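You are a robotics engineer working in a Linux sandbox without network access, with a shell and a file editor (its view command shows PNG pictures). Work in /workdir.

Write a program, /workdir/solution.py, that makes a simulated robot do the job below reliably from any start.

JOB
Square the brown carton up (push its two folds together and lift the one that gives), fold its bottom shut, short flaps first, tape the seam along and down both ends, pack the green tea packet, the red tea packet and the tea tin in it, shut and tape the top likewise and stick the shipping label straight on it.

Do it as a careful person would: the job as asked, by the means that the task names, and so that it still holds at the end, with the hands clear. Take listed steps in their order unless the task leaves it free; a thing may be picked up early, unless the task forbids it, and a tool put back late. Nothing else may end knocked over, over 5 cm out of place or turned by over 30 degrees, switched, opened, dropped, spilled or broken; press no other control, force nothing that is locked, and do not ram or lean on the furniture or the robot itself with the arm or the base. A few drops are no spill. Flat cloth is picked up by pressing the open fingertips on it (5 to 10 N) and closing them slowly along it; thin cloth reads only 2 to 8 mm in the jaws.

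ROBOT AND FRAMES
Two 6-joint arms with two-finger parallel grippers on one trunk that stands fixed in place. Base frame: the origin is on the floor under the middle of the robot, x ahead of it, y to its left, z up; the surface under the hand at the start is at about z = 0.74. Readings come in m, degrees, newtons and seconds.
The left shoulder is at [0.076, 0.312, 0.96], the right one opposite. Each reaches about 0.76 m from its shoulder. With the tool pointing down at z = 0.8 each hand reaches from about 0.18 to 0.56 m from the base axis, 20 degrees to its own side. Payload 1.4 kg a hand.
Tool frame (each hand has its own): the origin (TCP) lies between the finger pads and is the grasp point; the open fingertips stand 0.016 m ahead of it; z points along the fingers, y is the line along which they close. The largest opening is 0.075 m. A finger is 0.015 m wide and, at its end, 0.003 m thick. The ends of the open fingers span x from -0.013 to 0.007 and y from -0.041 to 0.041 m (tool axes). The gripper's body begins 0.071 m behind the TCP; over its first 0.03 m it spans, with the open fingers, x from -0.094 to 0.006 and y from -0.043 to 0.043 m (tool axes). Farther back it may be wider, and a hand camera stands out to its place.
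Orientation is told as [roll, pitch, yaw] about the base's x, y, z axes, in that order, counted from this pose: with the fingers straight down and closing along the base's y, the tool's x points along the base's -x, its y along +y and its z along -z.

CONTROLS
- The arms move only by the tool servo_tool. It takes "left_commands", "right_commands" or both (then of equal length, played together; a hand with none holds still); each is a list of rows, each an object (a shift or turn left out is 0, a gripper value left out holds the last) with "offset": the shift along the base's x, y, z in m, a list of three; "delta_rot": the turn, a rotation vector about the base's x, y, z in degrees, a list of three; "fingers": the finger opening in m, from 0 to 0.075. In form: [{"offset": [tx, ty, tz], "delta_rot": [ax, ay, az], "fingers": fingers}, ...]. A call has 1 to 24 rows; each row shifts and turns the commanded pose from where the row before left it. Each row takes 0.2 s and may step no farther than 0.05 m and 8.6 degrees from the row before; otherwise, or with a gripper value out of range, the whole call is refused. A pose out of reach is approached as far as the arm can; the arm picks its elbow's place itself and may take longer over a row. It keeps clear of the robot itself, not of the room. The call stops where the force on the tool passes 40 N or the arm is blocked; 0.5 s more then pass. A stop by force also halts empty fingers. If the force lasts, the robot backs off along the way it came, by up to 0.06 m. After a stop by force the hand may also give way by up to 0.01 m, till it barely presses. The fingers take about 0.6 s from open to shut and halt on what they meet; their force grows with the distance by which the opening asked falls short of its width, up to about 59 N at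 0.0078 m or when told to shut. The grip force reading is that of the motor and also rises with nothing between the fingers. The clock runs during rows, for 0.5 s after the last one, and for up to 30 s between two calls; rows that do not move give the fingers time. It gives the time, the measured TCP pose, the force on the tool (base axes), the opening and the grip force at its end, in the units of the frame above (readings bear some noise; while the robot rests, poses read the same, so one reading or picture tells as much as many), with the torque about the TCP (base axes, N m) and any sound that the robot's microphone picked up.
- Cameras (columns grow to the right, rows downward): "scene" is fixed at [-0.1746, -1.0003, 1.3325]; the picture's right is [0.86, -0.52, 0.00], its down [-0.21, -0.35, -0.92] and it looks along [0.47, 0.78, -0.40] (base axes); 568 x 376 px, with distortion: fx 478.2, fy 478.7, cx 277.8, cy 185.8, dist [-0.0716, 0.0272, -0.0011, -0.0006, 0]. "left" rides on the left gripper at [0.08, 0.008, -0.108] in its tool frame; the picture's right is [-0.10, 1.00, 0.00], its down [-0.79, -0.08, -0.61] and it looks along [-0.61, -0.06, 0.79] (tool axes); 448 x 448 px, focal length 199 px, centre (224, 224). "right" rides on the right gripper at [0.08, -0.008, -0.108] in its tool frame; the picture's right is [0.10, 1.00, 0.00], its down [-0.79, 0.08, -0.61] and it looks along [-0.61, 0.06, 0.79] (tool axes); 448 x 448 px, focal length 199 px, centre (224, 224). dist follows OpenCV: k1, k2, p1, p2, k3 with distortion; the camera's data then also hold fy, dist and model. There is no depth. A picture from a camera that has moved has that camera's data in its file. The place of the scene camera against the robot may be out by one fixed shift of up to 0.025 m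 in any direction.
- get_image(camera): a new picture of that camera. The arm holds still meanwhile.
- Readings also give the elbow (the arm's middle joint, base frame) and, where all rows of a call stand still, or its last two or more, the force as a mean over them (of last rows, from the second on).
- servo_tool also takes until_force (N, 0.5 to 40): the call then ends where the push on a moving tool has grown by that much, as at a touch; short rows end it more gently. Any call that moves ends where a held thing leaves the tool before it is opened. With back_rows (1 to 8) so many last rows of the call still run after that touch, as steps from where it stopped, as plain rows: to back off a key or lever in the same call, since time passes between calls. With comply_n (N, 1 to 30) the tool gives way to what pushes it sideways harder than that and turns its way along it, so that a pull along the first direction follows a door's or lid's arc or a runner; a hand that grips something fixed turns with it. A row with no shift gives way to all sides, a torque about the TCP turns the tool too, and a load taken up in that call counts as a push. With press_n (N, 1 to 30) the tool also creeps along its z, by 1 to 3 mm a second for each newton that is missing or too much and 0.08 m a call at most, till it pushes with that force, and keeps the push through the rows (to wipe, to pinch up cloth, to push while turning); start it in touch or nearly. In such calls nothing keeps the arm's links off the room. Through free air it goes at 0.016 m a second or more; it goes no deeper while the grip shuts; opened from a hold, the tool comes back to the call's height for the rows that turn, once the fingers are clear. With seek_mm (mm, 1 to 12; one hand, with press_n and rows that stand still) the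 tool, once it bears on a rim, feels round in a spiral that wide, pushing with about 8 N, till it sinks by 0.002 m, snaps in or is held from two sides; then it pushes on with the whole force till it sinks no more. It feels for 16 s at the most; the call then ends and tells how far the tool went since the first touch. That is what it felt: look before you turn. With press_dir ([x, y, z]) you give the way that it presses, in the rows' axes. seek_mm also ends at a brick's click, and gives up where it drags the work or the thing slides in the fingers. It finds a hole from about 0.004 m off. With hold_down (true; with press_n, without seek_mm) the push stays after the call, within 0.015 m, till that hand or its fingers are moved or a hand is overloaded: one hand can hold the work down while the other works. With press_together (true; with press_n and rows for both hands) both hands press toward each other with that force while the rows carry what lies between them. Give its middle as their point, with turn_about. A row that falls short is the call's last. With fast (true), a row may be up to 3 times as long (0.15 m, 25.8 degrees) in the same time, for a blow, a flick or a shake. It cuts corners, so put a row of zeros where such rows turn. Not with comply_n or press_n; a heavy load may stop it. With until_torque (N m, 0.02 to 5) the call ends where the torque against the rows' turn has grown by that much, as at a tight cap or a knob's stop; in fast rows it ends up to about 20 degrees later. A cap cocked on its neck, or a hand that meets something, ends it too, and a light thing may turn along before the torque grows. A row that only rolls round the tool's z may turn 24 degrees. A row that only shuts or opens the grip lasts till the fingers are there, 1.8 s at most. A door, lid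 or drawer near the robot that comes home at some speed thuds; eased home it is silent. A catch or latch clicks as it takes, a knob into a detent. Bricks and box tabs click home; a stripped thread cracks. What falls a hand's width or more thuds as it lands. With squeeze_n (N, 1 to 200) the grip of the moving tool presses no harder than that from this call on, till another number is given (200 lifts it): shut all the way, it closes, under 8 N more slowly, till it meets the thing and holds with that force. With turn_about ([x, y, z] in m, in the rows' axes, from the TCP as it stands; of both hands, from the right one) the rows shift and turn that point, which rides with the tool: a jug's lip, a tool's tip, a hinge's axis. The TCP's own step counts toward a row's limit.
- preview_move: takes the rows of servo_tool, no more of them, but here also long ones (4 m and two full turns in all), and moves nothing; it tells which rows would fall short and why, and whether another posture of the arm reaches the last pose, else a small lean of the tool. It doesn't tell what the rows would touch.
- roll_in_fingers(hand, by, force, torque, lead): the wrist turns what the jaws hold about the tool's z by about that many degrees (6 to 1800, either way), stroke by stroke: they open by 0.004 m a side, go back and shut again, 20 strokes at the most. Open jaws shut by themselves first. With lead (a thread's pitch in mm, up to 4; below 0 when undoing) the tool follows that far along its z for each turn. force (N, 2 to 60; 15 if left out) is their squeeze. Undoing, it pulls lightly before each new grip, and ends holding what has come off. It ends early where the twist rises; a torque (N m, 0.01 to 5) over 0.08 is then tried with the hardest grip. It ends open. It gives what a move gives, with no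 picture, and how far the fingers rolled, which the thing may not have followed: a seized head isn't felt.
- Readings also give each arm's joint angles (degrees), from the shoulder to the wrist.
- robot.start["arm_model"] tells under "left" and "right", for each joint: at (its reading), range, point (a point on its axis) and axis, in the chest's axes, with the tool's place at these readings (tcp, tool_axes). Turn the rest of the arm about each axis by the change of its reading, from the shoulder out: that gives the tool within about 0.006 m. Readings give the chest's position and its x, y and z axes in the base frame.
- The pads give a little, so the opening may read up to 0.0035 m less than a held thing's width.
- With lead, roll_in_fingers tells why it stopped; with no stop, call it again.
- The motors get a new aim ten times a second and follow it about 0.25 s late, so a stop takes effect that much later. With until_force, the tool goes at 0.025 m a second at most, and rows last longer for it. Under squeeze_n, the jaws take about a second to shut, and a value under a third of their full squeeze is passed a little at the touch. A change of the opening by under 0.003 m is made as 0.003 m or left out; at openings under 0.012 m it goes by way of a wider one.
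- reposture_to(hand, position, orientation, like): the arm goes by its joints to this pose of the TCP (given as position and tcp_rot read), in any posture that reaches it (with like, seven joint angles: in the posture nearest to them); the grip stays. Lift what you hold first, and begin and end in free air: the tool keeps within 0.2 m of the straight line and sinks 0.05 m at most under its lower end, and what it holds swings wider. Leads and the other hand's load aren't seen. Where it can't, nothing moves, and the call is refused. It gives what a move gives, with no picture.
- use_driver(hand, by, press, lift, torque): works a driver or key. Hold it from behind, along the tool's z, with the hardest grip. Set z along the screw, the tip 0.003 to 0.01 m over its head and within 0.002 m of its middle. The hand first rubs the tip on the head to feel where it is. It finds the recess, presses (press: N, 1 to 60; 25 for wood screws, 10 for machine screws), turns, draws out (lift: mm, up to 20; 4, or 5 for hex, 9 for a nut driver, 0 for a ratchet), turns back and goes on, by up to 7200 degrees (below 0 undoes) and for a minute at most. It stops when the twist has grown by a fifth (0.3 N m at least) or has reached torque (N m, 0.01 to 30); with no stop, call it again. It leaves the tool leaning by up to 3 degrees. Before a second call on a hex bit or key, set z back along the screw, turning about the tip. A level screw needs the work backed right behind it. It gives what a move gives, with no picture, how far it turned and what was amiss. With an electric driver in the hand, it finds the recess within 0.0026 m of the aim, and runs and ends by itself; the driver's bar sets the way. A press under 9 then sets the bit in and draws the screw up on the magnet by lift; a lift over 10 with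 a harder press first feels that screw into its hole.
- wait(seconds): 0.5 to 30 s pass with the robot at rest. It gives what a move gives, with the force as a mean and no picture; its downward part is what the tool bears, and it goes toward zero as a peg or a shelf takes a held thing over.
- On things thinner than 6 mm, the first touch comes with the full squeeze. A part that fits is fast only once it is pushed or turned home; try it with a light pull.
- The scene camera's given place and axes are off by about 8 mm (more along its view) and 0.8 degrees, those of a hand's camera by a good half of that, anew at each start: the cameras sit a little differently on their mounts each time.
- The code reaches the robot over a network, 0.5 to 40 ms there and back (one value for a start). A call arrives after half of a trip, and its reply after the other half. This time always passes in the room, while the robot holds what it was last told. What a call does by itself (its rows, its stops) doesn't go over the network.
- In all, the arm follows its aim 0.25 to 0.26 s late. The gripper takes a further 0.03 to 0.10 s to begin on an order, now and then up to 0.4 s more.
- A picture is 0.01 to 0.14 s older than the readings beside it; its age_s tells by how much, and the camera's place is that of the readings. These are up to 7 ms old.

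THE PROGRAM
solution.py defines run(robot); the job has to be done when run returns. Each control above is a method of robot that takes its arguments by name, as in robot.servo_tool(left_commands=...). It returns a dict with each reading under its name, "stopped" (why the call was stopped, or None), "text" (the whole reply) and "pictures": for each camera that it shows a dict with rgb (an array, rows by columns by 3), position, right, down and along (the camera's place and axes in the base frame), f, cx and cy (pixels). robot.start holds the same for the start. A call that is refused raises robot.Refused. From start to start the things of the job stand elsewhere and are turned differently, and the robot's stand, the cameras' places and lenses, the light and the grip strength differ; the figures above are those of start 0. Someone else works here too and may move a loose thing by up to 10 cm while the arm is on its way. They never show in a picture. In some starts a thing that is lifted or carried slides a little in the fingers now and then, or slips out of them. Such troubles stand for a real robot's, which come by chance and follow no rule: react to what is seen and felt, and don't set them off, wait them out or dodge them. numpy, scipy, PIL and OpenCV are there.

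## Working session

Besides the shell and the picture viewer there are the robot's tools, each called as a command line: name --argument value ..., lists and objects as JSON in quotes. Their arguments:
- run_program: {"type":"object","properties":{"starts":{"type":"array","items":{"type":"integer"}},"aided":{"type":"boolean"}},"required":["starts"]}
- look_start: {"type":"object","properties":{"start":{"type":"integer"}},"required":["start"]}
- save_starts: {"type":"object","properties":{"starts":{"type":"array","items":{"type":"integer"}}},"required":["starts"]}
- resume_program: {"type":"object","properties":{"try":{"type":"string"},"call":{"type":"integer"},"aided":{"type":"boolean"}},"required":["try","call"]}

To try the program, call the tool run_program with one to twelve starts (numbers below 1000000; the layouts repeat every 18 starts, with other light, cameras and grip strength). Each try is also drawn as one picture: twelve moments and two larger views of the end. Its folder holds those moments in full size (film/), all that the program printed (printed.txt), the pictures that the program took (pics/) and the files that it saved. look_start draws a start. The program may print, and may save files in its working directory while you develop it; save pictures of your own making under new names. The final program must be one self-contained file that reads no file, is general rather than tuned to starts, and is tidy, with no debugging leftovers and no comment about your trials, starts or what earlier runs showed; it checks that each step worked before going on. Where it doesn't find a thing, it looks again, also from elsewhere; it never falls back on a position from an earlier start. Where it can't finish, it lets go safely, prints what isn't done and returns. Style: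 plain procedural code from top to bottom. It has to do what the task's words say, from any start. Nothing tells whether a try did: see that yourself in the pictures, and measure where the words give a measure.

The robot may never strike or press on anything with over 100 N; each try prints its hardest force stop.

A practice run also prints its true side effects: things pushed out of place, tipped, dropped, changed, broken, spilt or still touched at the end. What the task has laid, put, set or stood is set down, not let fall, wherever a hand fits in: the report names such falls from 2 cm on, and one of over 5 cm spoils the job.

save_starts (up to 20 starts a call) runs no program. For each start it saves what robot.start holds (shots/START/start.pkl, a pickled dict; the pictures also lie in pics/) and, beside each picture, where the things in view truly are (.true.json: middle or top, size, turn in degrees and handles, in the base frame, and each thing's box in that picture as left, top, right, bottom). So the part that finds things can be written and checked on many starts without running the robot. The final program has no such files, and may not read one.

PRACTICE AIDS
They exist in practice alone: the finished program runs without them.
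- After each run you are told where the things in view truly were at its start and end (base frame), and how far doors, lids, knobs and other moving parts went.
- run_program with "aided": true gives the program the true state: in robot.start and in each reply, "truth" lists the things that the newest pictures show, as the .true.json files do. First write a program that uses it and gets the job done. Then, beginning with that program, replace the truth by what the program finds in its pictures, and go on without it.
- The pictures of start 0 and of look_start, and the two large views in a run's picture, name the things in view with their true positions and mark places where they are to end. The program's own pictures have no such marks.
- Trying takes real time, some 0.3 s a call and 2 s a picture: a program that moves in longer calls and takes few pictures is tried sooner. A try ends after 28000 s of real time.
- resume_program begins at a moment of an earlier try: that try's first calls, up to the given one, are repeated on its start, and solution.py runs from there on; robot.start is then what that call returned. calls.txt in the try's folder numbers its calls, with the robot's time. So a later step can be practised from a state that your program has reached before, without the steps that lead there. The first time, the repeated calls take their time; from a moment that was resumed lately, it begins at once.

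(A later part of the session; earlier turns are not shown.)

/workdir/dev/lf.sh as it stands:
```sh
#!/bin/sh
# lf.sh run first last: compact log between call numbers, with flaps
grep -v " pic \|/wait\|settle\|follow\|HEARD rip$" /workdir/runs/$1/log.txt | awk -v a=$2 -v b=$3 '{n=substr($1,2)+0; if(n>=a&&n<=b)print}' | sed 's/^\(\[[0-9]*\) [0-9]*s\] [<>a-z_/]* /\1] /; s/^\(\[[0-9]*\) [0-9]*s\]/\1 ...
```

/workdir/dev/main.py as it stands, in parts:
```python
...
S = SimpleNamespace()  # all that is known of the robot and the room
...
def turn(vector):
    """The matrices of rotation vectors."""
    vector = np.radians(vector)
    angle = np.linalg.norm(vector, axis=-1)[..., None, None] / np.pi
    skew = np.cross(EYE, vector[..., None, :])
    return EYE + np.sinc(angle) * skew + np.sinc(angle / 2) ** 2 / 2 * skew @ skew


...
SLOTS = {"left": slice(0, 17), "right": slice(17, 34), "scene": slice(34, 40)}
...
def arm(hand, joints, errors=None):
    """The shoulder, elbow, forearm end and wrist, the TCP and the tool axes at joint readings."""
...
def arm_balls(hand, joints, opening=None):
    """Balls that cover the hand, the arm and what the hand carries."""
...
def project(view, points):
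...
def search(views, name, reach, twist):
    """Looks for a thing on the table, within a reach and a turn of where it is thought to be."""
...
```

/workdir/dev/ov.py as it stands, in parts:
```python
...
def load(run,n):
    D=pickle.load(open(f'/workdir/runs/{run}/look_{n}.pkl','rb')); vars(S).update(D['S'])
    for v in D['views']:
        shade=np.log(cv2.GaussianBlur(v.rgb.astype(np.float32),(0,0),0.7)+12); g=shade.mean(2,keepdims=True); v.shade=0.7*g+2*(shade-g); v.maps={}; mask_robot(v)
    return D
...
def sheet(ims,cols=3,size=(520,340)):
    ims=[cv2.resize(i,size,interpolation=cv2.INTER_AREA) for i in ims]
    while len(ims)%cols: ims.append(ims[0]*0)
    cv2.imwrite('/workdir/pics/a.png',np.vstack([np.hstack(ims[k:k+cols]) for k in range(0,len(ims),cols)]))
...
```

View /workdir/pics/a.png

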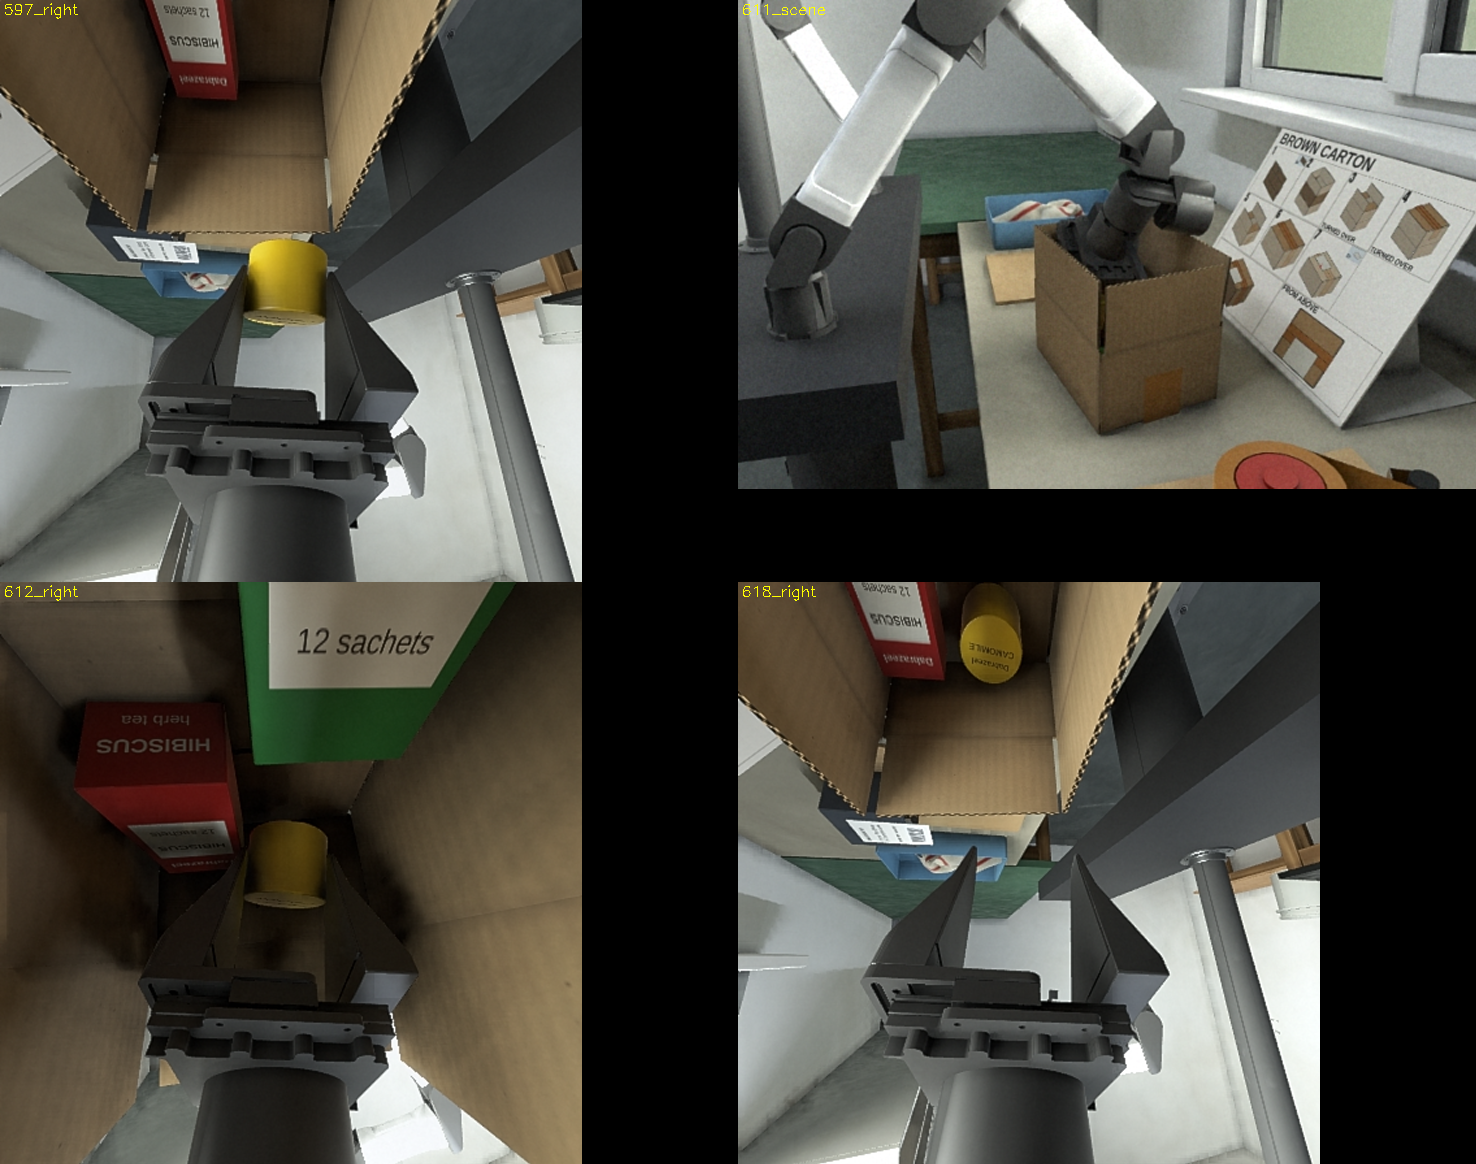

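```bash
cd /workdir; sed -n 176,299p src/4_motion.py; grep -n "def arm_balls" -A24 src/*.py | cut -d- -f3- | cut -c1-200; grep -n "def hand_balls" -A22 src/*.py | cut -d- -f3-|cut -c1-200; grep -c LAG runs/072*/notes.txt | tr '\n' ' '
```

```text
def wait(seconds):
    parts = int(np.ceil(seconds / 30))
    for _ in range(parts):
        S.reply = S.robot.wait(seconds=seconds / parts)


def room(without=()):
    """What the arms keep clear of: the table, what stands behind the work, and the things."""
    lean = turn(20 * Y)
    back = Solid(np.array([S.far, 0, TABLE]) + 0.5 * lean[:, 0], lean, (0.5, 2, 2))
    return [box((0, -2, 0), (2, 2, TABLE)), back] + S.unknown + ROBOT_BODY[1:] + all_solids(list(without) + list(S.carried.values()))


def freedom(hand, joints, solids, opening=None):
    """How far an arm at these joint angles is from the solids and from the other arm."""
    balls = arm_balls(hand, joints, opening)
    plinth = clearance(balls[..., :-11, :], ROBOT_BODY[:1]).min(-1)
    return np.minimum(np.minimum(clearance(balls, solids).min(-1), plinth), arms_gap(balls, arm_balls(OTHER[hand], read_joints(OTHER[hand]))))


def route(hand, goal, opening):
    """A short smooth way in joint angles that keeps clear of everything, or None."""
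    start, solids, random = read_joints(hand), room(), np.random.default_rng(0)
    opening = max(opening or 0, S.opening[hand])
    share = np.linspace(0, 1, 33)[:, None]
    blend = np.hstack([(1 - share) ** 3, 3 * share * (1 - share) ** 2, 3 * share ** 2 * (1 - share), share ** 3])
    ends = freedom(hand, np.array([start, goal]), solids, opening) - 0.004
    needed = np.minimum(0.03, np.minimum(ends[0] + 0.2 * share[:, 0] ** 1.5, ends[1] + 0.2 * (1 - share[:, 0]) ** 1.5))
    controls = np.linspace(start, goal, 4)[None]
    for attempt in range(30):
        ways = blend @ controls
        lack = np.maximum(needed - freedom(hand, ways, solids, opening), 0).sum(1)
        lack += np.maximum(np.maximum(LOWEST - ways, ways - HIGHEST).max((1, 2)) - 2, 0) / 100
        best = np.argmin(lack * 1e4 + np.linalg.norm(np.diff(ways, axis=1), axis=2).sum(1))
        if lack[best] == 0:
            return ways[best]
        controls = controls[best] + random.normal(size=(24, 4, 6)) * [[0], [1], [1], [0]] * random.uniform(0, 25, (24, 1, 1))
        controls[0] = np.linalg.lstsq(blend, ways[best], rcond=None)[0]
    return None


def travel(moment):
    """Takes the hands through free air to their aims, one after the other."""
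    aims = {hand: moment[hand] for hand in SIDES if hand in moment}
    waiting = dict(aims)
    for k, hand in enumerate(list(aims) * 3):
        if hand not in waiting:
            continue
        other, (goal, spare) = OTHER[hand], joints_for(hand, *aims[hand][:2])
        if spare < -2:
            raise Trouble(f"the {hand} hand cannot reach")
        taken = arms_gap(arm_balls(hand, goal, aims[hand].opening), arm_balls(other, read_joints(other))) < 0.002
        way = None if taken else route(hand, goal, aims[hand].opening)
        if way is not None:
            follow(hand, way, waiting.pop(hand).opening)
        elif (k > 0 or other not in aims) and not S.push[other].any():
            park(other)
            waiting |= {other: aims[other]} if other in aims else {}
    if waiting:
        raise Trouble("no free way for the arm")


def follow(hand, way, opening=None):
    speed = 5 if hand in S.carried else 7
    length = np.r_[0, np.cumsum(np.abs(np.diff(way, axis=0)).max(1) + 1e-6)]
    marks = length[-1] * (1 - np.cos(np.linspace(0, np.pi, int(1.3 * length[-1] / speed) + 3)[1:])) / 2
    rows = np.array([np.interp(marks, length, column) for column in way.T]).T
    S.bias[hand], S.aim[hand] = np.zeros(6), Aim(*tool_at(hand, way[-1]))
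    stopped = play({hand: rows}, {hand: [opening] * len(rows)})
    if not stopped and lag(hand) > 0.012 and S.carried.get(hand) != "tape gun":
        S.sent[hand] = S.joints[hand] = read_joints(hand)  # a row that fell short has shifted the commanded pose
        stopped = play({hand: np.linspace(S.joints[hand], way[-1], 4)[1:]}, {hand: [None] * 3})
    if stopped:
        raise Trouble(f"the arm was stopped: {stopped}")


def park(hand):
    """Draws an arm back to its own side."""
    way = route(hand, np.array([SIDES[hand] * 15, -25, 105, 60, 90, 0]), None)
    if way is None:
        raise Trouble("no free way for the arm")
    follow(hand, way)


def adapt(moments, leeway, tools=None, without=()):
    """Turns the hands about their fingertips as little as reach and room ask for, through all moments.

    `leeway` gives for each hand the turns (in its axes) that cost 1 each. Gives the cost and the tools."""
    tools = {hand: S.tool[hand] if hand in S.carried else (FINGERTIP, EYE) for hand in leeway} | (tools or {})
    solids = room(["carton", *without]) + ROBOT_BODY[:1]
    cartons = [solids_of("carton", moment.get("carton")) for moment in moments]
    columns = np.cumsum([0] + [len(turns) for turns in leeway.values()])

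    def tool_for(hand, shares):
        twist = np.broadcast_to(EYE, (len(shares), 3, 3))
        for share, vector in zip(shares.T, leeway[hand]):
            twist = turn(-share[:, None] * vector) @ twist
        return FINGERTIP + twist @ (tools[hand][0] - FINGERTIP), twist @ tools[hand][1]

    def cost(trials):
        total, balls = (trials ** 2).sum(1), {}
        for hand, first, last in zip(leeway, columns, columns[1:]):
            point, frame = tool_for(hand, trials[:, first:last])
            opening = S.opening[hand]
            for k, moment in enumerate(moments):
                if hand in moment:
                    opening = opening if moment[hand].opening is None else moment[hand].opening
                    axes = moment[hand].axes @ np.swapaxes(frame, 1, 2)
                    joints, spare = solve(hand, moment[hand].point - apply(axes, point), axes)
                    balls[hand, k] = arm_balls(hand, joints, opening)
                    gap = clearance(balls[hand, k][:, TIP_BALLS:len(hand_balls(0))], cartons[k] + solids).min(1)
                    gap = np.minimum(gap, clearance(balls[hand, k][:, -11:], cartons[k] + solids[:-1]).min(1) - 0.01)
                    gap = np.minimum(gap, clearance(balls[hand, k][:, 2:TIP_BALLS], solids[1:]).min(1) + 0.006)
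                    if (OTHER[hand], k) in balls:
                        gap = np.minimum(gap, arms_gap(balls[hand, k], balls[OTHER[hand], k]) + 0.002)
                    total += (np.maximum(8 - spare, 0) / 2) ** 2 + (np.maximum(0.008 - gap, 0) / 0.003) ** 2
        return total

    random, best = np.random.default_rng(0), np.zeros((1, columns[-1]))
    for scale in (1, 1, 0.7, 0.5, 0.35, 0.25, 0.15, 0.1):
        if not columns[-1] or cost(best[:1])[0] < 0.3:
            break
        spread = scale * random.normal(size=(120, columns[-1])) * (random.random((120, columns[-1])) < 0.7)
src/1_base.py:200:def arm_balls(hand, joints, opening=None):
    """Balls that cover the hand, the arm and what the hand carries."""
    points, tcp, axes = arm(hand, joints)
    local = np.vstack([hand_balls(S.opening[hand] if opening is None else opening), S.load[hand]])
    centres = [tcp[..., None, :] + local[:, :3] @ np.swapaxes(axes, -1, -2)]
    radii = list(local[:, 3])
    for start, end, count, radius in zip(points, points[1:], (4, 5, 2), (0.045, 0.042, 0.04)):
        share = np.linspace(0, 1, count + 1)[1:, None]
        centres.append(start[..., None, :] + share * (end - start)[..., None, :])
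        radii += [radius] * count
    centres = np.concatenate(centres, -2)
    return np.concatenate([centres, np.broadcast_to(radii, centres.shape[:-1])[..., None]], -1)


def arms_gap(first, second):
    """The gap between two arms' balls. The robot keeps a gripper's body farther off the other arm and its elbow."""
    gap = ball_gap(first, second)
    for body, links in ((first[..., 14:16, :], second), (second[..., 14:16, :], first)):
        gap = np.minimum(gap, np.minimum(ball_gap(body, links[..., -11:, :]) - 0.075, ball_gap(body, links[..., -8:-7, :]) - 0.11))
    return gap


src/1_base.py:190:def hand_balls(opening):
    finger = [(-0.002, 0.002, 0.010, 0.006), (-0.006, 0.003, -0.003, 0.010), (-0.013, 0.005, -0.022, 0.014),
              (-0.004, 0.009, -0.052, 0.015), (-0.035, 0.009, -0.055, 0.015)]
    balls = [(x, side * (opening / 2 + y), z, radius) for x, y, z, radius in finger for side in (-1, 1)]
    balls += [(x, y, -0.087, 0.02) for x in (-0.075, -0.044, -0.013) for y in (-0.025, 0.025)]
    balls += [(-0.044, 0, z, 0.035) for z in (-0.12, -0.155, -0.19)]
    balls += [(x, 0, -0.115, radius) for x, radius in ((0.015, 0.012), (0.05, 0.012), (0.086, 0.019))]
    return np.array(balls)


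def arm_balls(hand, joints, opening=None):
    """Balls that cover the hand, the arm and what the hand carries."""
    points, tcp, axes = arm(hand, joints)
    local = np.vstack([hand_balls(S.opening[hand] if opening is None else opening), S.load[hand]])
    centres = [tcp[..., None, :] + local[:, :3] @ np.swapaxes(axes, -1, -2)]
    radii = list(local[:, 3])
    for start, end, count, radius in zip(points, points[1:], (4, 5, 2), (0.045, 0.042, 0.04)):
        share = np.linspace(0, 1, count + 1)[1:, None]
        centres.append(start[..., None, :] + share * (end - start)[..., None, :])
        radii += [radius] * count
    centres = np.concatenate(centres, -2)
    return np.concatenate([centres, np.broadcast_to(radii, centres.shape[:-1])[..., None]], -1)

runs/072_start54/notes.txt:1 runs/072_start55/notes.txt:1 runs/072_start56/notes.txt:1 runs/072_start57/notes.txt:0 runs/072_start58/notes.txt:2 runs/072_start59/notes.txt:0 runs/072_start60/notes.txt:1 runs/072_start61/notes.txt:1 runs/072_start62/notes.txt:0 runs/072_start63/notes.txt:0 runs/072_start67/notes.txt:1 runs/072_start70/notes.txt:0 
```

```bash
cd /workdir; for s in 54 55 56 57 58 60 61 63 67; do echo "== $s"; awk '/=== step 8/{p=1} /=== step 11/{p=0} p' runs/072_start$s/notes.txt | grep -E "LAG|let go|adapt|PRINT|STOP|SHORT" | cut -c1-175; done; sed -n 100,189p src/1_base.py | grep -n "def \|^[A-Z]" 
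```

```text
== 54
[526 778s]   let go at (339 -8 740) r0 p0 y-10.0
[562 826s]   let go at (457 -245 747) r15 p0 y-81.3
[608 878s]   let go at (371 -155 747) r15 p0 y98.1
[639 910s]   adapt 12.1 cpu0
[658 931s]   LAG [-0.   0.4  0.2  1.3 -0.1  0.1] q [ 16.  36. 100.  55.  56.  95.] T [-0.1, -0.21, 0.01] F [-0.6, -0.9, 5.3]
[662 933s]   let go at (393 -279 747) r350 p0 y-82.5
== 55
[491 750s]   let go at (386 -342 747) r345 p0 y-82.2
[535 802s]   let go at (443 -235 747) r345 p0 y98.5
[561 831s]   adapt 9.2 cpu0
[579 853s]   LAG [-0.   1.   0.2  2.4  0.1 -0. ] q [  4.  36. 101.  57. 121. -98.] T [-0.01, -0.29, 0.03] F [-1.7, 1.5, 7.1]
[583 856s]   let go at (367 -224 747) r15 p0 y98.5
== 56
[645 926s]   let go at (347 -15 740) r0 p0 y-10.0
[681 977s]   let go at (460 -249 747) r15 p0 y-79.8
[694 989s]   adapt 8.9 cpu0
[728 1033s]   let go at (368 -164 747) r15 p0 y101.5
[754 1063s]   adapt 8.2 cpu0
[772 1085s]   LAG [ 0.   0.6  0.4  2.6 -0.2 -0.1] q [15. 38. 97. 58. 55. 94.] T [-0.03, -0.3, 0.03] F [-2.4, -1.0, 7.1]
[776 1088s]   let go at (389 -287 747) r345 p0 y-79.9
== 57
[589 894s]   let go at (380 -344 747) r345 p0 y-83.4
[636 948s]   let go at (445 -238 747) r345 p0 y95.5
[662 978s]   STOP stopped in row 6 (right hand): the held thing left the tool; the commanded pose is now the measured one
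[662 978s] PRINT Could not pack the tea tin: the tea tin slipped out of the fingers.
[681 996s]   adapt 7.7 cpu0
[702 1020s]   let go at (459 -360 747) r15 p0 y-84.3
== 58
[623 964s]   LAG [-0.1  0.3  1.1  0.3  1.3  0.3] q [-1. 22. 94. 40. 56. 81.] T [-0.25, 0.11, -0.01] F [-2.6, 0.8, 5.4]
[626 965s]   LAG [ 0.2  0.2  1.1 -2.8 -2.2 -0. ] q [-1. 25. 94. 43. 59. 81.] T [-0.07, -0.01, -0.01] F [-3.3, 0.1, -0.8]
[637 975s]   let go at (520 -347 747) r15 p0 y-82.4
[681 1027s]   let go at (509 -252 747) r345 p0 y95.9
[707 1057s]   adapt 13.0 cpu0
[727 1079s]   let go at (451 -383 747) r345 p0 y-83.3
== 60
[500 795s]   LAG [ 0.   0.1  0.7  1.4  0.2 -0.2] q [  2.  37. 100.  53.  56.  85.] T [-0.11, -0.25, 0.07] F [2.7, 0.1, 1.9]
[504 797s]   let go at (383 -340 747) r345 p0 y-84.1
[550 851s]   let go at (446 -232 747) r345 p0 y96.0
[599 908s]   let go at (457 -358 747) r15 p0 y-86.7
== 61
[449 693s]   adapt 47.5 cpu0
[461 705s]   SHORT left hand : row 2 (row 2: the arm would meet the robot's body; short by 0.007 m and 0.0 degrees)
[464 711s]   adapt 87.9 cpu0
[464 711s] PRINT Could not pack the green tea packet: the left hand cannot reach.
[474 723s]   let go at (333 -57 740) r0 p0 y-10.0
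[491 751s] PRINT Could not pack the green tea packet: the fingers missed the green tea packet.
[499 757s]   adapt 11.8 cpu0
[523 791s]   let go at (353 -57 740) r0 p0 y-10.0
[559 840s]   let go at (328 -204 747) r15 p0 y96.3
[598 881s]   let go at (353 -57 740) r0 p0 y-10.0
[633 926s]   let go at (411 -296 747) r15 p0 y-84.5
[677 982s]   LAG [ 0.1  0.8  0.6  1.2 -0.3  0. ] q [  8.  30. 112.  53.  57.  94.] T [-0.03, -0.28, 0.05] F [-1.3, 0.0, 7.0]
[681 984s]   let go at (341 -328 747) r345 p0 y-85.0
== 63
[567 832s]   let go at (565 -130 740) r0 p0 y-25.0
[602 879s]   let go at (389 -341 747) r345 p0 y-81.7
[634 917s]   let go at (385 -115 740) r0 p0 y-10.0
[670 967s]   let go at (449 -234 747) r345 p0 y97.4
[708 1015s]   let go at (385 -115 740) r0 p0 y0.0
[723 1040s]   adapt 7.6 cpu0
[742 1061s]   let go at (466 -356 747) r15 p0 y-82.5
== 67
[481 748s]   STOP stopped in row 2 (left hand): the force on the tool passed its limit at 49 N (the readings are from after the 
[481 748s] PRINT Could not pack the green tea packet: the arm was stopped: stopped in row 2 (left hand): the force on the tool passed its limit at 49 N (the readings are from 
[526 802s]   let go at (352 -352 747) r345 p0 y-82.6
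[562 843s]   let go at (347 -107 740) r0 p0 y-10.0
[598 896s]   let go at (412 -246 747) r345 p0 y96.2
[626 927s]   adapt 8.5 cpu0
[645 949s]   LAG [-0.1  0.8  0.6  2.3 -0.3 -0.1] q [   1.   31.  110.   55.  124. -100.] T [0.14, -0.2, 0.06] F [-0.1, 1.4, 6.4]
[649 951s]   STOP stopped in row 1 (right hand): the arm was blocked (forearm on something outside); the commanded pose is now t
[649 951s]   let go at (336 -233 747) r15 p0 y96.6
2:def ball_gap(first, second):
9:FEET = {"left": np.array([0.06, 0.3, 0.96]), "right": np.array([0.06, -0.3, 0.96])}
10:SHOULDER, UPPER_ARM, FOREARM, WRIST, HAND, CRANK, ELBOW_BEND = 0.02, 0.264, 0.2523, 0.074, 0.1663, 0.044, 13.77
11:LOWEST = np.array([-148, -88, 25, -88, 2, -118])
12:HIGHEST = np.array([173, 118, 175, 88, 178, 118])
13:STIFFNESS = np.array([300, 330, 200, 20, 13, 9])  # N m per radian
14:FRICTION_LAG = np.array([0.05, 0.15, 0.15, 0.6, 0.7, 0.7])
15:FINGERTIP = np.array([-0.002, 0, 0.016])
19:SLOTS = {"left": slice(0, 17), "right": slice(17, 34), "scene": slice(34, 40)}
20:ARM_DOUBT = [1, 1.2, 1.2, 2.5, 2.5, 2.5] + [0.004] * 3 + [0.4] * 2 + [0.006] * 3 + [0.3] * 3
21:CALIBRATION_DOUBT = np.array(ARM_DOUBT * 2 + [0.012] * 3 + [0.6] * 3)
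22:NOMINAL = np.zeros(17)
25:def arm(hand, joints, errors=None):
40:def solve(hand, tcp, axes, errors=None):
63:def tool_at(hand, joints):
70:def joints_for(hand, points, axes):
75:def reading(hand):
80:def read_joints(hand):
84:def where(hand):
88:TIP_BALLS = 6  # the first balls of a hand are the ends of its fingers
```

```bash
cd /workdir; sed -n 120,162p src/1_base.py; grep -n "11:\|-11\|-8:\|14:16" src/*.py | cut -c1-140; cat dev/ov.py | head -30
```

```text
CALIBRATION_DOUBT = np.array(ARM_DOUBT * 2 + [0.012] * 3 + [0.6] * 3)
NOMINAL = np.zeros(17)


def arm(hand, joints, errors=None):
    """The shoulder, elbow, forearm end and wrist, the TCP and the tool axes at joint readings."""
    errors = S.calibration[SLOTS[hand]] if errors is None else errors
    yaw, lift, elbow, pitch, side, roll = np.moveaxis(joints + errors[:6], -1, 0)[..., None]
    lean = turn([errors[9], errors[10], 0])
    out, left, up = swing(X, Y, yaw) @ lean.T, swing(Y, -X, yaw) @ lean.T, lean[:, 2]
    pitch = lift + elbow + pitch
    points = [FEET[hand] + errors[6:9] + SHOULDER * out]
    for length, angle in ((UPPER_ARM, lift), (FOREARM, lift + elbow - ELBOW_BEND), (WRIST, pitch)):
        points.append(points[-1] + length * swing(up, out, angle))
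    x, y, z = swing(out, -up, pitch), swing(swing(up, out, pitch), left, side), swing(-left, swing(up, out, pitch), side)
    x, y = swing(x, y, roll), swing(y, -x, roll)
    return points, points[-1] + HAND * z + CRANK * x, np.stack([x, y, z], -1)


def solve(hand, tcp, axes, errors=None):
    """The joint readings for tool poses, and the degrees left to the nearest joint limit."""
    errors = S.calibration[SLOTS[hand]] if errors is None else errors
    lean = turn([errors[9], errors[10], 0])
    x, z = axes[..., 0] @ lean, axes[..., 2] @ lean
    wrist = (tcp - FEET[hand] - errors[6:9]) @ lean - HAND * z - CRANK * x
    yaw = heading(wrist)
    out, left = swing(X, Y, yaw[..., None]), swing(Y, -X, yaw[..., None])
    pitch = np.arctan2((z * out).sum(-1), z[..., 2]) % (2 * np.pi)
    reach = (wrist * out).sum(-1) - SHOULDER - WRIST * np.sin(pitch)
    rise = wrist[..., 2] - WRIST * np.cos(pitch)
    stretch = (reach ** 2 + rise ** 2 - UPPER_ARM ** 2 - FOREARM ** 2) / (2 * UPPER_ARM * FOREARM)
    bend = np.arccos(np.clip(stretch, -1, 1))
    lift = np.degrees(np.arctan2(reach, rise) - np.arctan2(FOREARM * np.sin(bend), UPPER_ARM + FOREARM * np.cos(bend)))
    elbow, pitch = np.degrees(bend) + ELBOW_BEND, np.degrees(pitch)
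    unrolled = swing(out, -Z, pitch[..., None])
    roll = np.degrees(np.arctan2((np.cross(unrolled, x) * z).sum(-1), (unrolled * x).sum(-1)))
    side = np.degrees(np.arccos(np.clip(-(z * left).sum(-1), -1, 1)))
    joints = np.stack([yaw, lift, elbow, pitch - lift - elbow, side, roll], -1) - errors[:6]
    spare = np.minimum(joints - LOWEST, HIGHEST - joints).min(-1) - 100 * np.maximum(stretch - 1, 0)
    return joints, spare


def tool_at(hand, joints):
src/1_base.py:110:LOWEST = np.array([-148, -88, 25, -88, 2, -118])
src/1_base.py:217:    for body, links in ((first[..., 14:16, :], second), (second[..., 14:16, :], first)):
src/1_base.py:218:        gap = np.minimum(gap, np.minimum(ball_gap(body, links[..., -11:, :]) - 0.075, ball_gap(body, links[..., -8:-7, :])
src/3_vision.py:9:    return tcp + axes @ (place + errors[11:14]), axes @ turn(errors[14:]) @ frame
src/3_vision.py:59:        balls = np.vstack([balls[:len(hand_balls(0))], balls[-11:], [np.r_[FEET[hand] - k * Z, 0.05] for k in (-0.03, 0.0
src/4_motion.py:193:    plinth = clearance(balls[..., :-11, :], ROBOT_BODY[:1]).min(-1)
src/4_motion.py:288:                    gap = np.minimum(gap, clearance(balls[hand, k][:, -11:], cartons[k] + solids[:-1]).min(1) - 0.01)
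"""ov.py run:look[,run:look..] [refit]: overlay of the fitted things on the pictures of looks"""
import pickle,sys,cv2,numpy as np
sys.path.insert(0,'/workdir/dev')
from main import *
import spy
def load(run,n):
    D=pickle.load(open(f'/workdir/runs/{run}/look_{n}.pkl','rb')); vars(S).update(D['S'])
    for v in D['views']:
        shade=np.log(cv2.GaussianBlur(v.rgb.astype(np.float32),(0,0),0.7)+12); g=shade.mean(2,keepdims=True); v.shade=0.7*g+2*(shade-g); v.maps={}; mask_robot(v)
    return D
def draw(v,sc=1.25):
    im=cv2.resize(v.rgb[:,:,::-1],None,fx=sc,fy=sc,interpolation=cv2.INTER_CUBIC); sol=all_solids()
    for name in S.things:
        p=outline(solids_of(name))[0]
        for x,y in (project(v,p[in_sight(v,p,sol)])+0.5)*sc: cv2.circle(im,(int(x),int(y)),1,(255,0,0) if name=='carton' else (255,0,255),-1)
    return im
def sheet(ims,cols=3,size=(520,340)):
    ims=[cv2.resize(i,size,interpolation=cv2.INTER_AREA) for i in ims]
    while len(ims)%cols: ims.append(ims[0]*0)
    cv2.imwrite('/workdir/pics/a.png',np.vstack([np.hstack(ims[k:k+cols]) for k in range(0,len(ims),cols)]))
if __name__=='__main__':
    ims=[]
    for a in sys.argv[1].split(','):
        D=load(*a.split(':')); r=measure(D['views'],*D['a']); print(a,r,spy.fmt(S.things[D['a'][0]]),'TRUE',spy.fmt(spy.true_carton(D['truth'])))
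        ims+=[draw(v) for v in D['views'][:3]]
    sheet(ims)
```

```bash
cd /workdir; cat > dev/ob.py <<'E'
import sys,glob; sys.path.insert(0,'/workdir/dev')
from ov import *
ims=[]
for a in sys.argv[1].split(','):
    D=load(*a.split(':')); v=D['views'][0]; sc=3
    im=cv2.resize(v.rgb[:,:,::-1],None,fx=sc,fy=sc,interpolation=cv2.INTER_CUBIC); hand=sys.argv[2]
    j,o=v.arms[hand]; S.load[hand]=np.zeros((0,4)); B=arm_balls(hand,j,o); pts,tcp,ax=arm(hand,j)
    xu=ax@turn(-(j[5]+S.calibration[SLOTS[hand]][5])*Z)[:,0]
    extra=np.array([np.r_[pts[-1]-k*xu,0.03] for k in (0.03,0.06)])
    for BB,col in ((B,(255,0,0)),(extra,(0,0,255))):
        for b,p in zip(BB,project(v,BB[:,:3])):
            cv2.circle(im,tuple(((p+.5)*sc).astype(int)),int(sc*v.lens['f']*b[3]/((b[:3]-v.eye)@v.axes[:,2])),col,1)
    c=((project(v,pts[-1][None])[0]+.5)*sc).astype(int); x0=np.clip(c[0]-260,0,im.shape[1]-520); y0=np.clip(c[1]-200,0,im.shape[0]-480)
    ims.append(im[y0:y0+480,x0:x0+520])
sheet(ims,3,(520,480))
E
ls runs/072_start55/look_* | sed 's/.*look_//; s/.pkl//' | sort -n | tr '\n' ' '; python dev/ob.py 072_start55:460,072_start55:505,072_start55:551,072_start55:587,072_start55:594,072_start55:622 right
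```

```text
47 54 65 71 97 104 137 141 147 165 169 176 197 204 247 252 258 274 277 282 299 305 323 373 387 392 399 417 423 441 445 450 453 460 475 495 499 501 505 520 539 543 546 551 566 587 594 615 622 666 671 677 693 696 702 719 769 782 789 806 810 814 817 821 838 868 
```

View /workdir/pics/a.png

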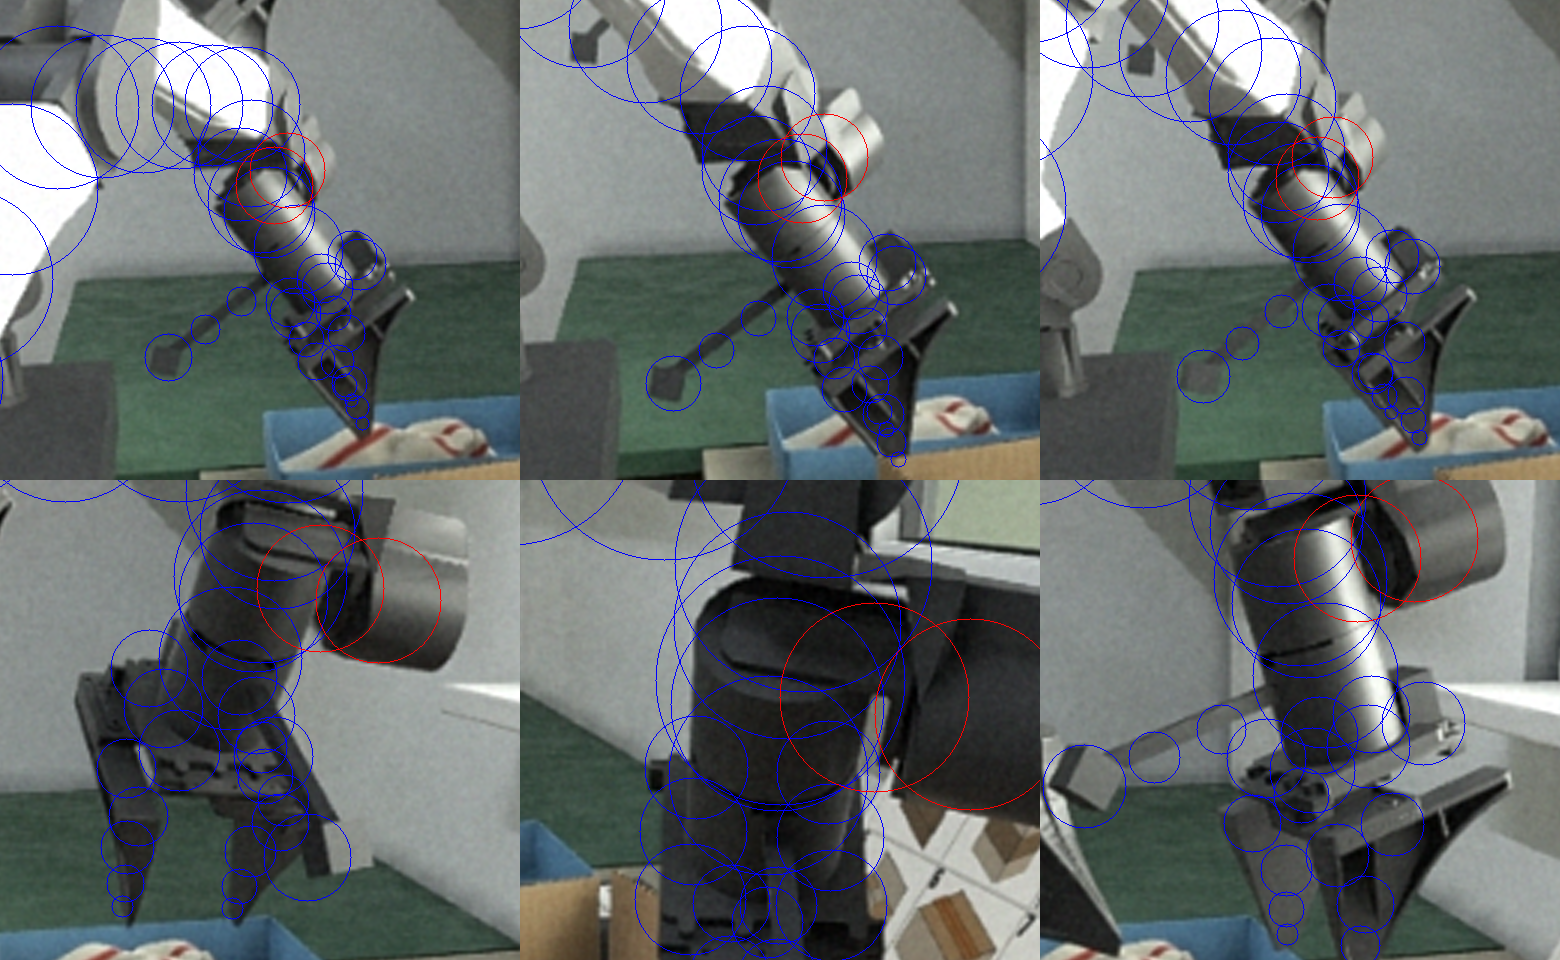

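```bash
cd /workdir; cat > dev/rel.py <<'E'
import sys,re,glob
for f in sorted(sum([glob.glob(f'/workdir/runs/{a}*/log.txt') for a in sys.argv[1:]],[])):
    L=[l for l in open(f).read().split('\n')]; o=[]
    for i,l in enumerate(L):
        m=re.search(r'let go at \(([^)]*)\) r(\d+) p0 y([-\d.]+)',l)
        if m and m[1].split()[2] in('746','747','748') and not 'y2' in l:
            p=[x for x in L[:i] if 'creep/move' in x][-1]; q=re.findall(r'\((\d+) (-?\d+) (\d+)\)',p)[-1]; e=re.search(r'e=\[([^\]]*)\]/(\d+) F=\[([^\]]*)\]',p)
            near=(int(m[2])>180)==(float(m[3])<0)
            o.append('%s%s +%d e%s F%s'%('near' if near and m[2]!='0' else 'far ' if m[2]!='0' else 'mid','R' if float(m[3])<0 else 'L',int(q[2])-767,','.join(e[1].split()),e[3].split()[2]))
    print(f.split('/')[-2][-2:],' | '.join(o))
E
python dev/rel.py 072
```

```text
54 far R +14 e0,0,1 F2 | nearL +16 e16,3,5 F6 | nearR +27 e19,5,5 F12
55 nearR +15 e26,2,3 F6 | far L +12 e-1,0,0 F0 | nearL +31 e11,1,10 F19
56 far R +9 e0,0,-1 F1 | nearL +16 e26,7,3 F8 | nearR +27 e20,5,5 F14
57 nearR +20 e23,1,5 F7 | far L +9 e-1,0,0 F1 | far R +19 e3,0,4 F3
58 far R +18 e1,-2,6 F9 | far L +13 e0,-1,1 F0 | nearR +23 e11,0,8 F8
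59 
60 nearR +21 e25,1,4 F8 | far L +14 e0,0,3 F1 | far R +20 e6,0,7 F4
61 nearL +20 e26,4,4 F8 | far R +15 e0,1,1 F1 | nearR +29 e19,4,6 F15
62 
63 nearR +17 e25,1,4 F7 | far L +14 e-1,0,1 F0 | far R +16 e6,0,3 F5
67 nearR +18 e21,1,2 F6 | far L +11 e0,-1,0 F1 | nearL +25 e22,1,5 F18
70 
```

```bash
cd /workdir; grep -n "def carton_axes" -A8 src/2_things.py; awk '/=== step 8/{p=1} /=== step 9/{p=0} p' runs/072_start61/notes.txt | cut -c1-170; sh dev/lf.sh 072_start61 450 492 n 170; echo; awk '/=== step 8/{p=1} /=== step 9/{p=0} p' runs/072_start67/notes.txt | cut -c1-260 | head -12;  sh dev/lf.sh 072_start67 472 484 n 170; grep "^\[48[01] " runs/072_start67/log.txt | cut -c1-100
```

```text
[442 690s] === step 8 pack the green tea packet
[446 691s]   look carton 0.6 slr 0.47 (368 -250 792) r0 p0 y97.6 w88.4 [90 90 90 90|0 0 0 0] TRUE (370 -244 792) r0 p-0 y98.6 w87.7 [nan nan 90 nan|0 1 -0 1] cpu1
[449 693s]   look green tea packet 3.7 sr 0.70 (291 194 748) r0 p0 y-4.2 TRUE (290 197 768) y-90.0 t0 cpu0
[449 693s]   adapt 47.5 cpu0
[454 698s]   look green tea packet 0.6 slr 0.73 (293 197 747) r0 p0 y-0.6 TRUE (290 197 768) y-90.0 t0 cpu1
[461 705s]   SHORT left hand : row 2 (row 2: the arm would meet the robot's body; short by 0.007 m and 0.0 degrees)
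[464 711s]   adapt 87.9 cpu0
[464 711s] PRINT Could not pack the green tea packet: the left hand cannot reach.
[469 717s]   look tea board 0.9 slr 0.61 (392 114 739) r0 p0 y-1.9 TRUE ? cpu1
[474 723s]   let go at (333 -57 740) r0 p0 y-10.0
[481 737s]   look green tea packet 0.6 sr 0.65 (333 -54 739) r0 p0 y-10.0 TRUE (332 -52 760) y-99.0 t0 cpu0
[491 751s] PRINT Could not pack the green tea packet: the fingers missed the green tea packet.
[496 755s]   look carton 0.5 sr 0.46 (368 -247 792) r0 p0 y97.7 w87.8 [90 90 90 90|0 0 0 0] TRUE (370 -244 792) r-0 p-0 y98.6 w87.7 [nan nan 90 90|0 1 -0 1] cpu1
[499 757s]   look green tea packet 0.7 sr 0.72 (274 -59 739) r0 p0 y-10.0 TRUE (273 -57 760) y-100.0 t0 cpu0
[499 757s]   adapt 11.8 cpu0
[504 769s]   look green tea packet 0.5 sl 0.74 (272 -59 739) r0 p0 y-10.1 TRUE (273 -57 760) y-100.0 t0 cpu0
[516 783s]   look tea board 0.8 slr 0.58 (392 115 738) r0 p0 y-2.2 TRUE ? cpu1
[523 791s]   let go at (353 -57 740) r0 p0 y-10.0
[529 803s]   look green tea packet 0.7 sr 0.70 (356 -56 737) r0 p0 y-10.0 TRUE (352 -54 760) y-100.0 t0 cpu0
[544 825s]   look carton 1.1 sr 0.45 (370 -250 792) r0 p0 y96.3 w87.6 [90 90 90 90|0 0 0 0] TRUE (373 -248 792) r-0 p-0 y97.2 w87.7 [90 90 90 90|0 1 0 1] cpu1
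[559 840s]   let go at (328 -204 747) r15 p0 y96.3
[563 844s]   look green tea packet 3.4 sr 0.40 (335 -185 746) r0 p0 y104.8 TRUE (345 -205 767) y20.0 t0 cpu0
[566 847s]   look green tea packet 0.8 srr 0.72 (344 -207 747) r0 p0 y109.1 TRUE (345 -205 767) y20.0 t0 cpu0
[454] ## look green tea packet 0.6 slr 0.73 (293 197 747) r0 y-0.6 TRUE (290 197 768) y-90.0 t0
[455] l [-4 5 1]/1 [0 0 1] g70 (371 -244 792) r0 y98.5 w87.7 
[459] l [0 0 1]/0 [0 0 2] g70 (371 -244 792) r0 y98.5 w87.7 
[460] l [-1 -1 1]/0 [-1 1 3] g70 (371 -244 792) r0 y98.5 w87.7 
[461] ## SHORT left hand : row 2 (row 2: the arm would meet the robot's body; short by 0.007 m and 0.0 degrees)
[461] l [1 -1 10]/1 [0 0 2] g70 (371 -244 792) r0 y98.5 w87.7 
[462] l [2 -2 9]/1 [0 0 1] g51 (371 -244 792) r0 y98.5 w87.7 
[463] l [2 -2 9]/1 [0 0 0] g51 (371 -244 792) r0 y98.5 w87.7 
[464] l [1 -1 10]/0 [0 -1 -3] g51 (371 -244 792) r0 y98.5 w87.7  (290 197 837) y-90.0 t1
[464] ## adapt 87.9
[464] ## PRINT Could not pack the green tea packet: the left hand cannot reach.
[469] ## look tea board 0.9 slr 0.61 (392 114 739) r0 y-1.9 TRUE ?
[470] l [-3 4 2]/1 [0 -1 0] g51 (370 -244 792) r-0 y98.6 w87.7  (330 -50 782) y-99.0 t2
[472] l [0 1 0]/0 [0 0 1] g51 (370 -244 792) r-0 y98.6 w87.7  (331 -53 766) y-99.0 t1
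[473] l [-1 2 5]/0 [-2 3 18] g52 (370 -244 792) r-0 y98.6 w87.7  (331 -52 760) y-99.0 t0
[474] l [0 2 -2]/0 [0 1 2] g68 (370 -244 792) r-0 y98.6 w87.7 
[474] ## let go at (333 -57 740) r0 y-10.0
[475] l [5 -4 -1]/1 [-1 -1 -2] g68 (370 -244 792) r-0 y98.6 w87.7 
[481] ## look green tea packet 0.6 sr 0.65 (333 -54 739) r0 y-10.0 TRUE (332 -52 760) y-99.0 t0
[482] r [0 0 2]/1 [0 0 2] g70 (370 -244 792) r-0 y98.6 w87.7 
[486] r [-2 0 1]/1 [0 0 2] g70 (370 -244 792) r-0 y98.6 w87.7 
[487] r [-2 1 0]/0 [0 0 2] g70 (370 -244 792) r-0 y98.6 w87.7 
[488] r [0 0 0]/0 [-1 0 3] g70 (370 -244 792) r-0 y98.6 w87.7 
[489] r [0 0 -1]/0 [-2 -2 2] (370 -244 792) r-0 y98.6 w87.7 
[490] r [0 0 -1]/0 [-2 -2 2] (370 -244 792) r-0 y98.6 w87.7 
[491] r [1 -1 -1]/0 [0 1 1] g73 (370 -244 792) r-0 y98.6 w87.7 
[491] ## PRINT Could not pack the green tea packet: the fingers missed the green tea packet.
[492] r [-1 2 48]/1 [1 0 -2] g73 (370 -244 792) r-0 y98.6 w87.7 

[463 733s] === step 8 pack the green tea packet
[467 734s]   look carton 0.5 slr 0.57 (379 -298 792) r0 p0 y97.3 w88.4 [90 90 90 90|0 0 0 0] TRUE (375 -297 792) r-0 p-0 y97.8 w88.1 [nan nan 90 nan|1 1 -0 0] cpu1
[470 736s]   look green tea packet 5.1 sr 0.44 (302 142 748) r0 p0 y0.7 TRUE (296 146 768) y-90.0 t0 cpu0
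[475 742s]   look green tea packet 0.6 slr 0.71 (305 147 746) r0 p0 y-0.3 TRUE (296 146 768) y-90.0 t0 cpu1
[481 748s]   STOP stopped in row 2 (left hand): the force on the tool passed its limit at 49 N (the readings are from after the 
[481 748s] PRINT Could not pack the green tea packet: the arm was stopped: stopped in row 2 (left hand): the force on the tool passed its limit at 49 N (the readings are from after the stop); the commanded pose is now the measured one.
[486 750s]   look carton 0.5 slr 0.62 (380 -296 792) r0 p0 y97.3 w87.6 [90 90 90 90|0 0 0 0] TRUE (375 -297 792) r-0 p-0 y97.8 w88.1 [nan nan nan nan|1 1 nan 0] cpu1
[490 752s]   look green tea packet 0.6 slr 0.71 (326 125 747) r0 p0 y-2.4 TRUE (318 123 768) y-92.0 t0 cpu1
[496 766s]   look green tea packet 0.6 sr 0.75 (325 124 748) r0 p0 y-2.1 TRUE (318 123 768) y-92.0 t0 cpu0
[511 786s]   look carton 0.7 sr 0.57 (381 -297 792) r0 p0 y97.4 w88.0 [90 90 90 90|0 0 0 0] TRUE (374 -297 792) r-0 p0 y97.8 w88.1 [90 90 nan 90|1 1 -0 0] cpu0
[526 802s]   let go at (352 -352 747) r345 p0 y-82.6
[530 806s]   look green tea packet 2.5 sr 0.43 (366 -368 746) r0 p0 y-89.1 TRUE (362 -347 767) y-179.0 t0 cpu0
[475] ## look green tea packet 0.6 slr 0.71 (305 147 746) r0 y-0.3 TRUE (296 146 768) y-90.0 t0
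[476] l [-3 0 0]/1 [0 -1 2] g70 (375 -297 792) r-0 y97.8 w88.1 
[479] l [-1 0 1]/0 [-2 1 8] g70 (375 -297 792) r-0 y97.8 w88.1 
[480] l [-6 1 7]/2 [-3 8 40] g70 (375 -297 792) r-0 y97.8 w88.1 
[481] ## STOP stopped in row 2 (left hand): the force on the tool passed its limit at 49 N (the readings are from after the 
[481] l [-3 -2 25]/1 [-1 4 20] g70 (375 -297 792) r-0 y97.8 w88.1 
[481] ## PRINT Could not pack the green tea packet: the arm was stopped: stopped in row 2 (left hand): the force on the tool passed its limit at 49 N (the readings are fr
[482] l [-3 2 45]/0 [-1 1 -2] g70 (375 -297 792) r-0 y97.8 w88.1 
[480 747s] k/set_within_reach/take/creep/move l e=[-6  1  7]/2 F=[-3  8 40] g70 (375 -297 792) r-0 p
[481 748s] ##   STOP stopped in row 2 (left hand): the force on the tool passed its limit at 49 N (t
[481 748s] k/set_within_reach/take/creep/move l e=[-3 -2 25]/1 F=[-1  4 20] g70 (375 -297 792) r-0 p
[481 748s] ## PRINT Could not pack the green tea packet: the arm was stopped: stopped in row 2 (left
```

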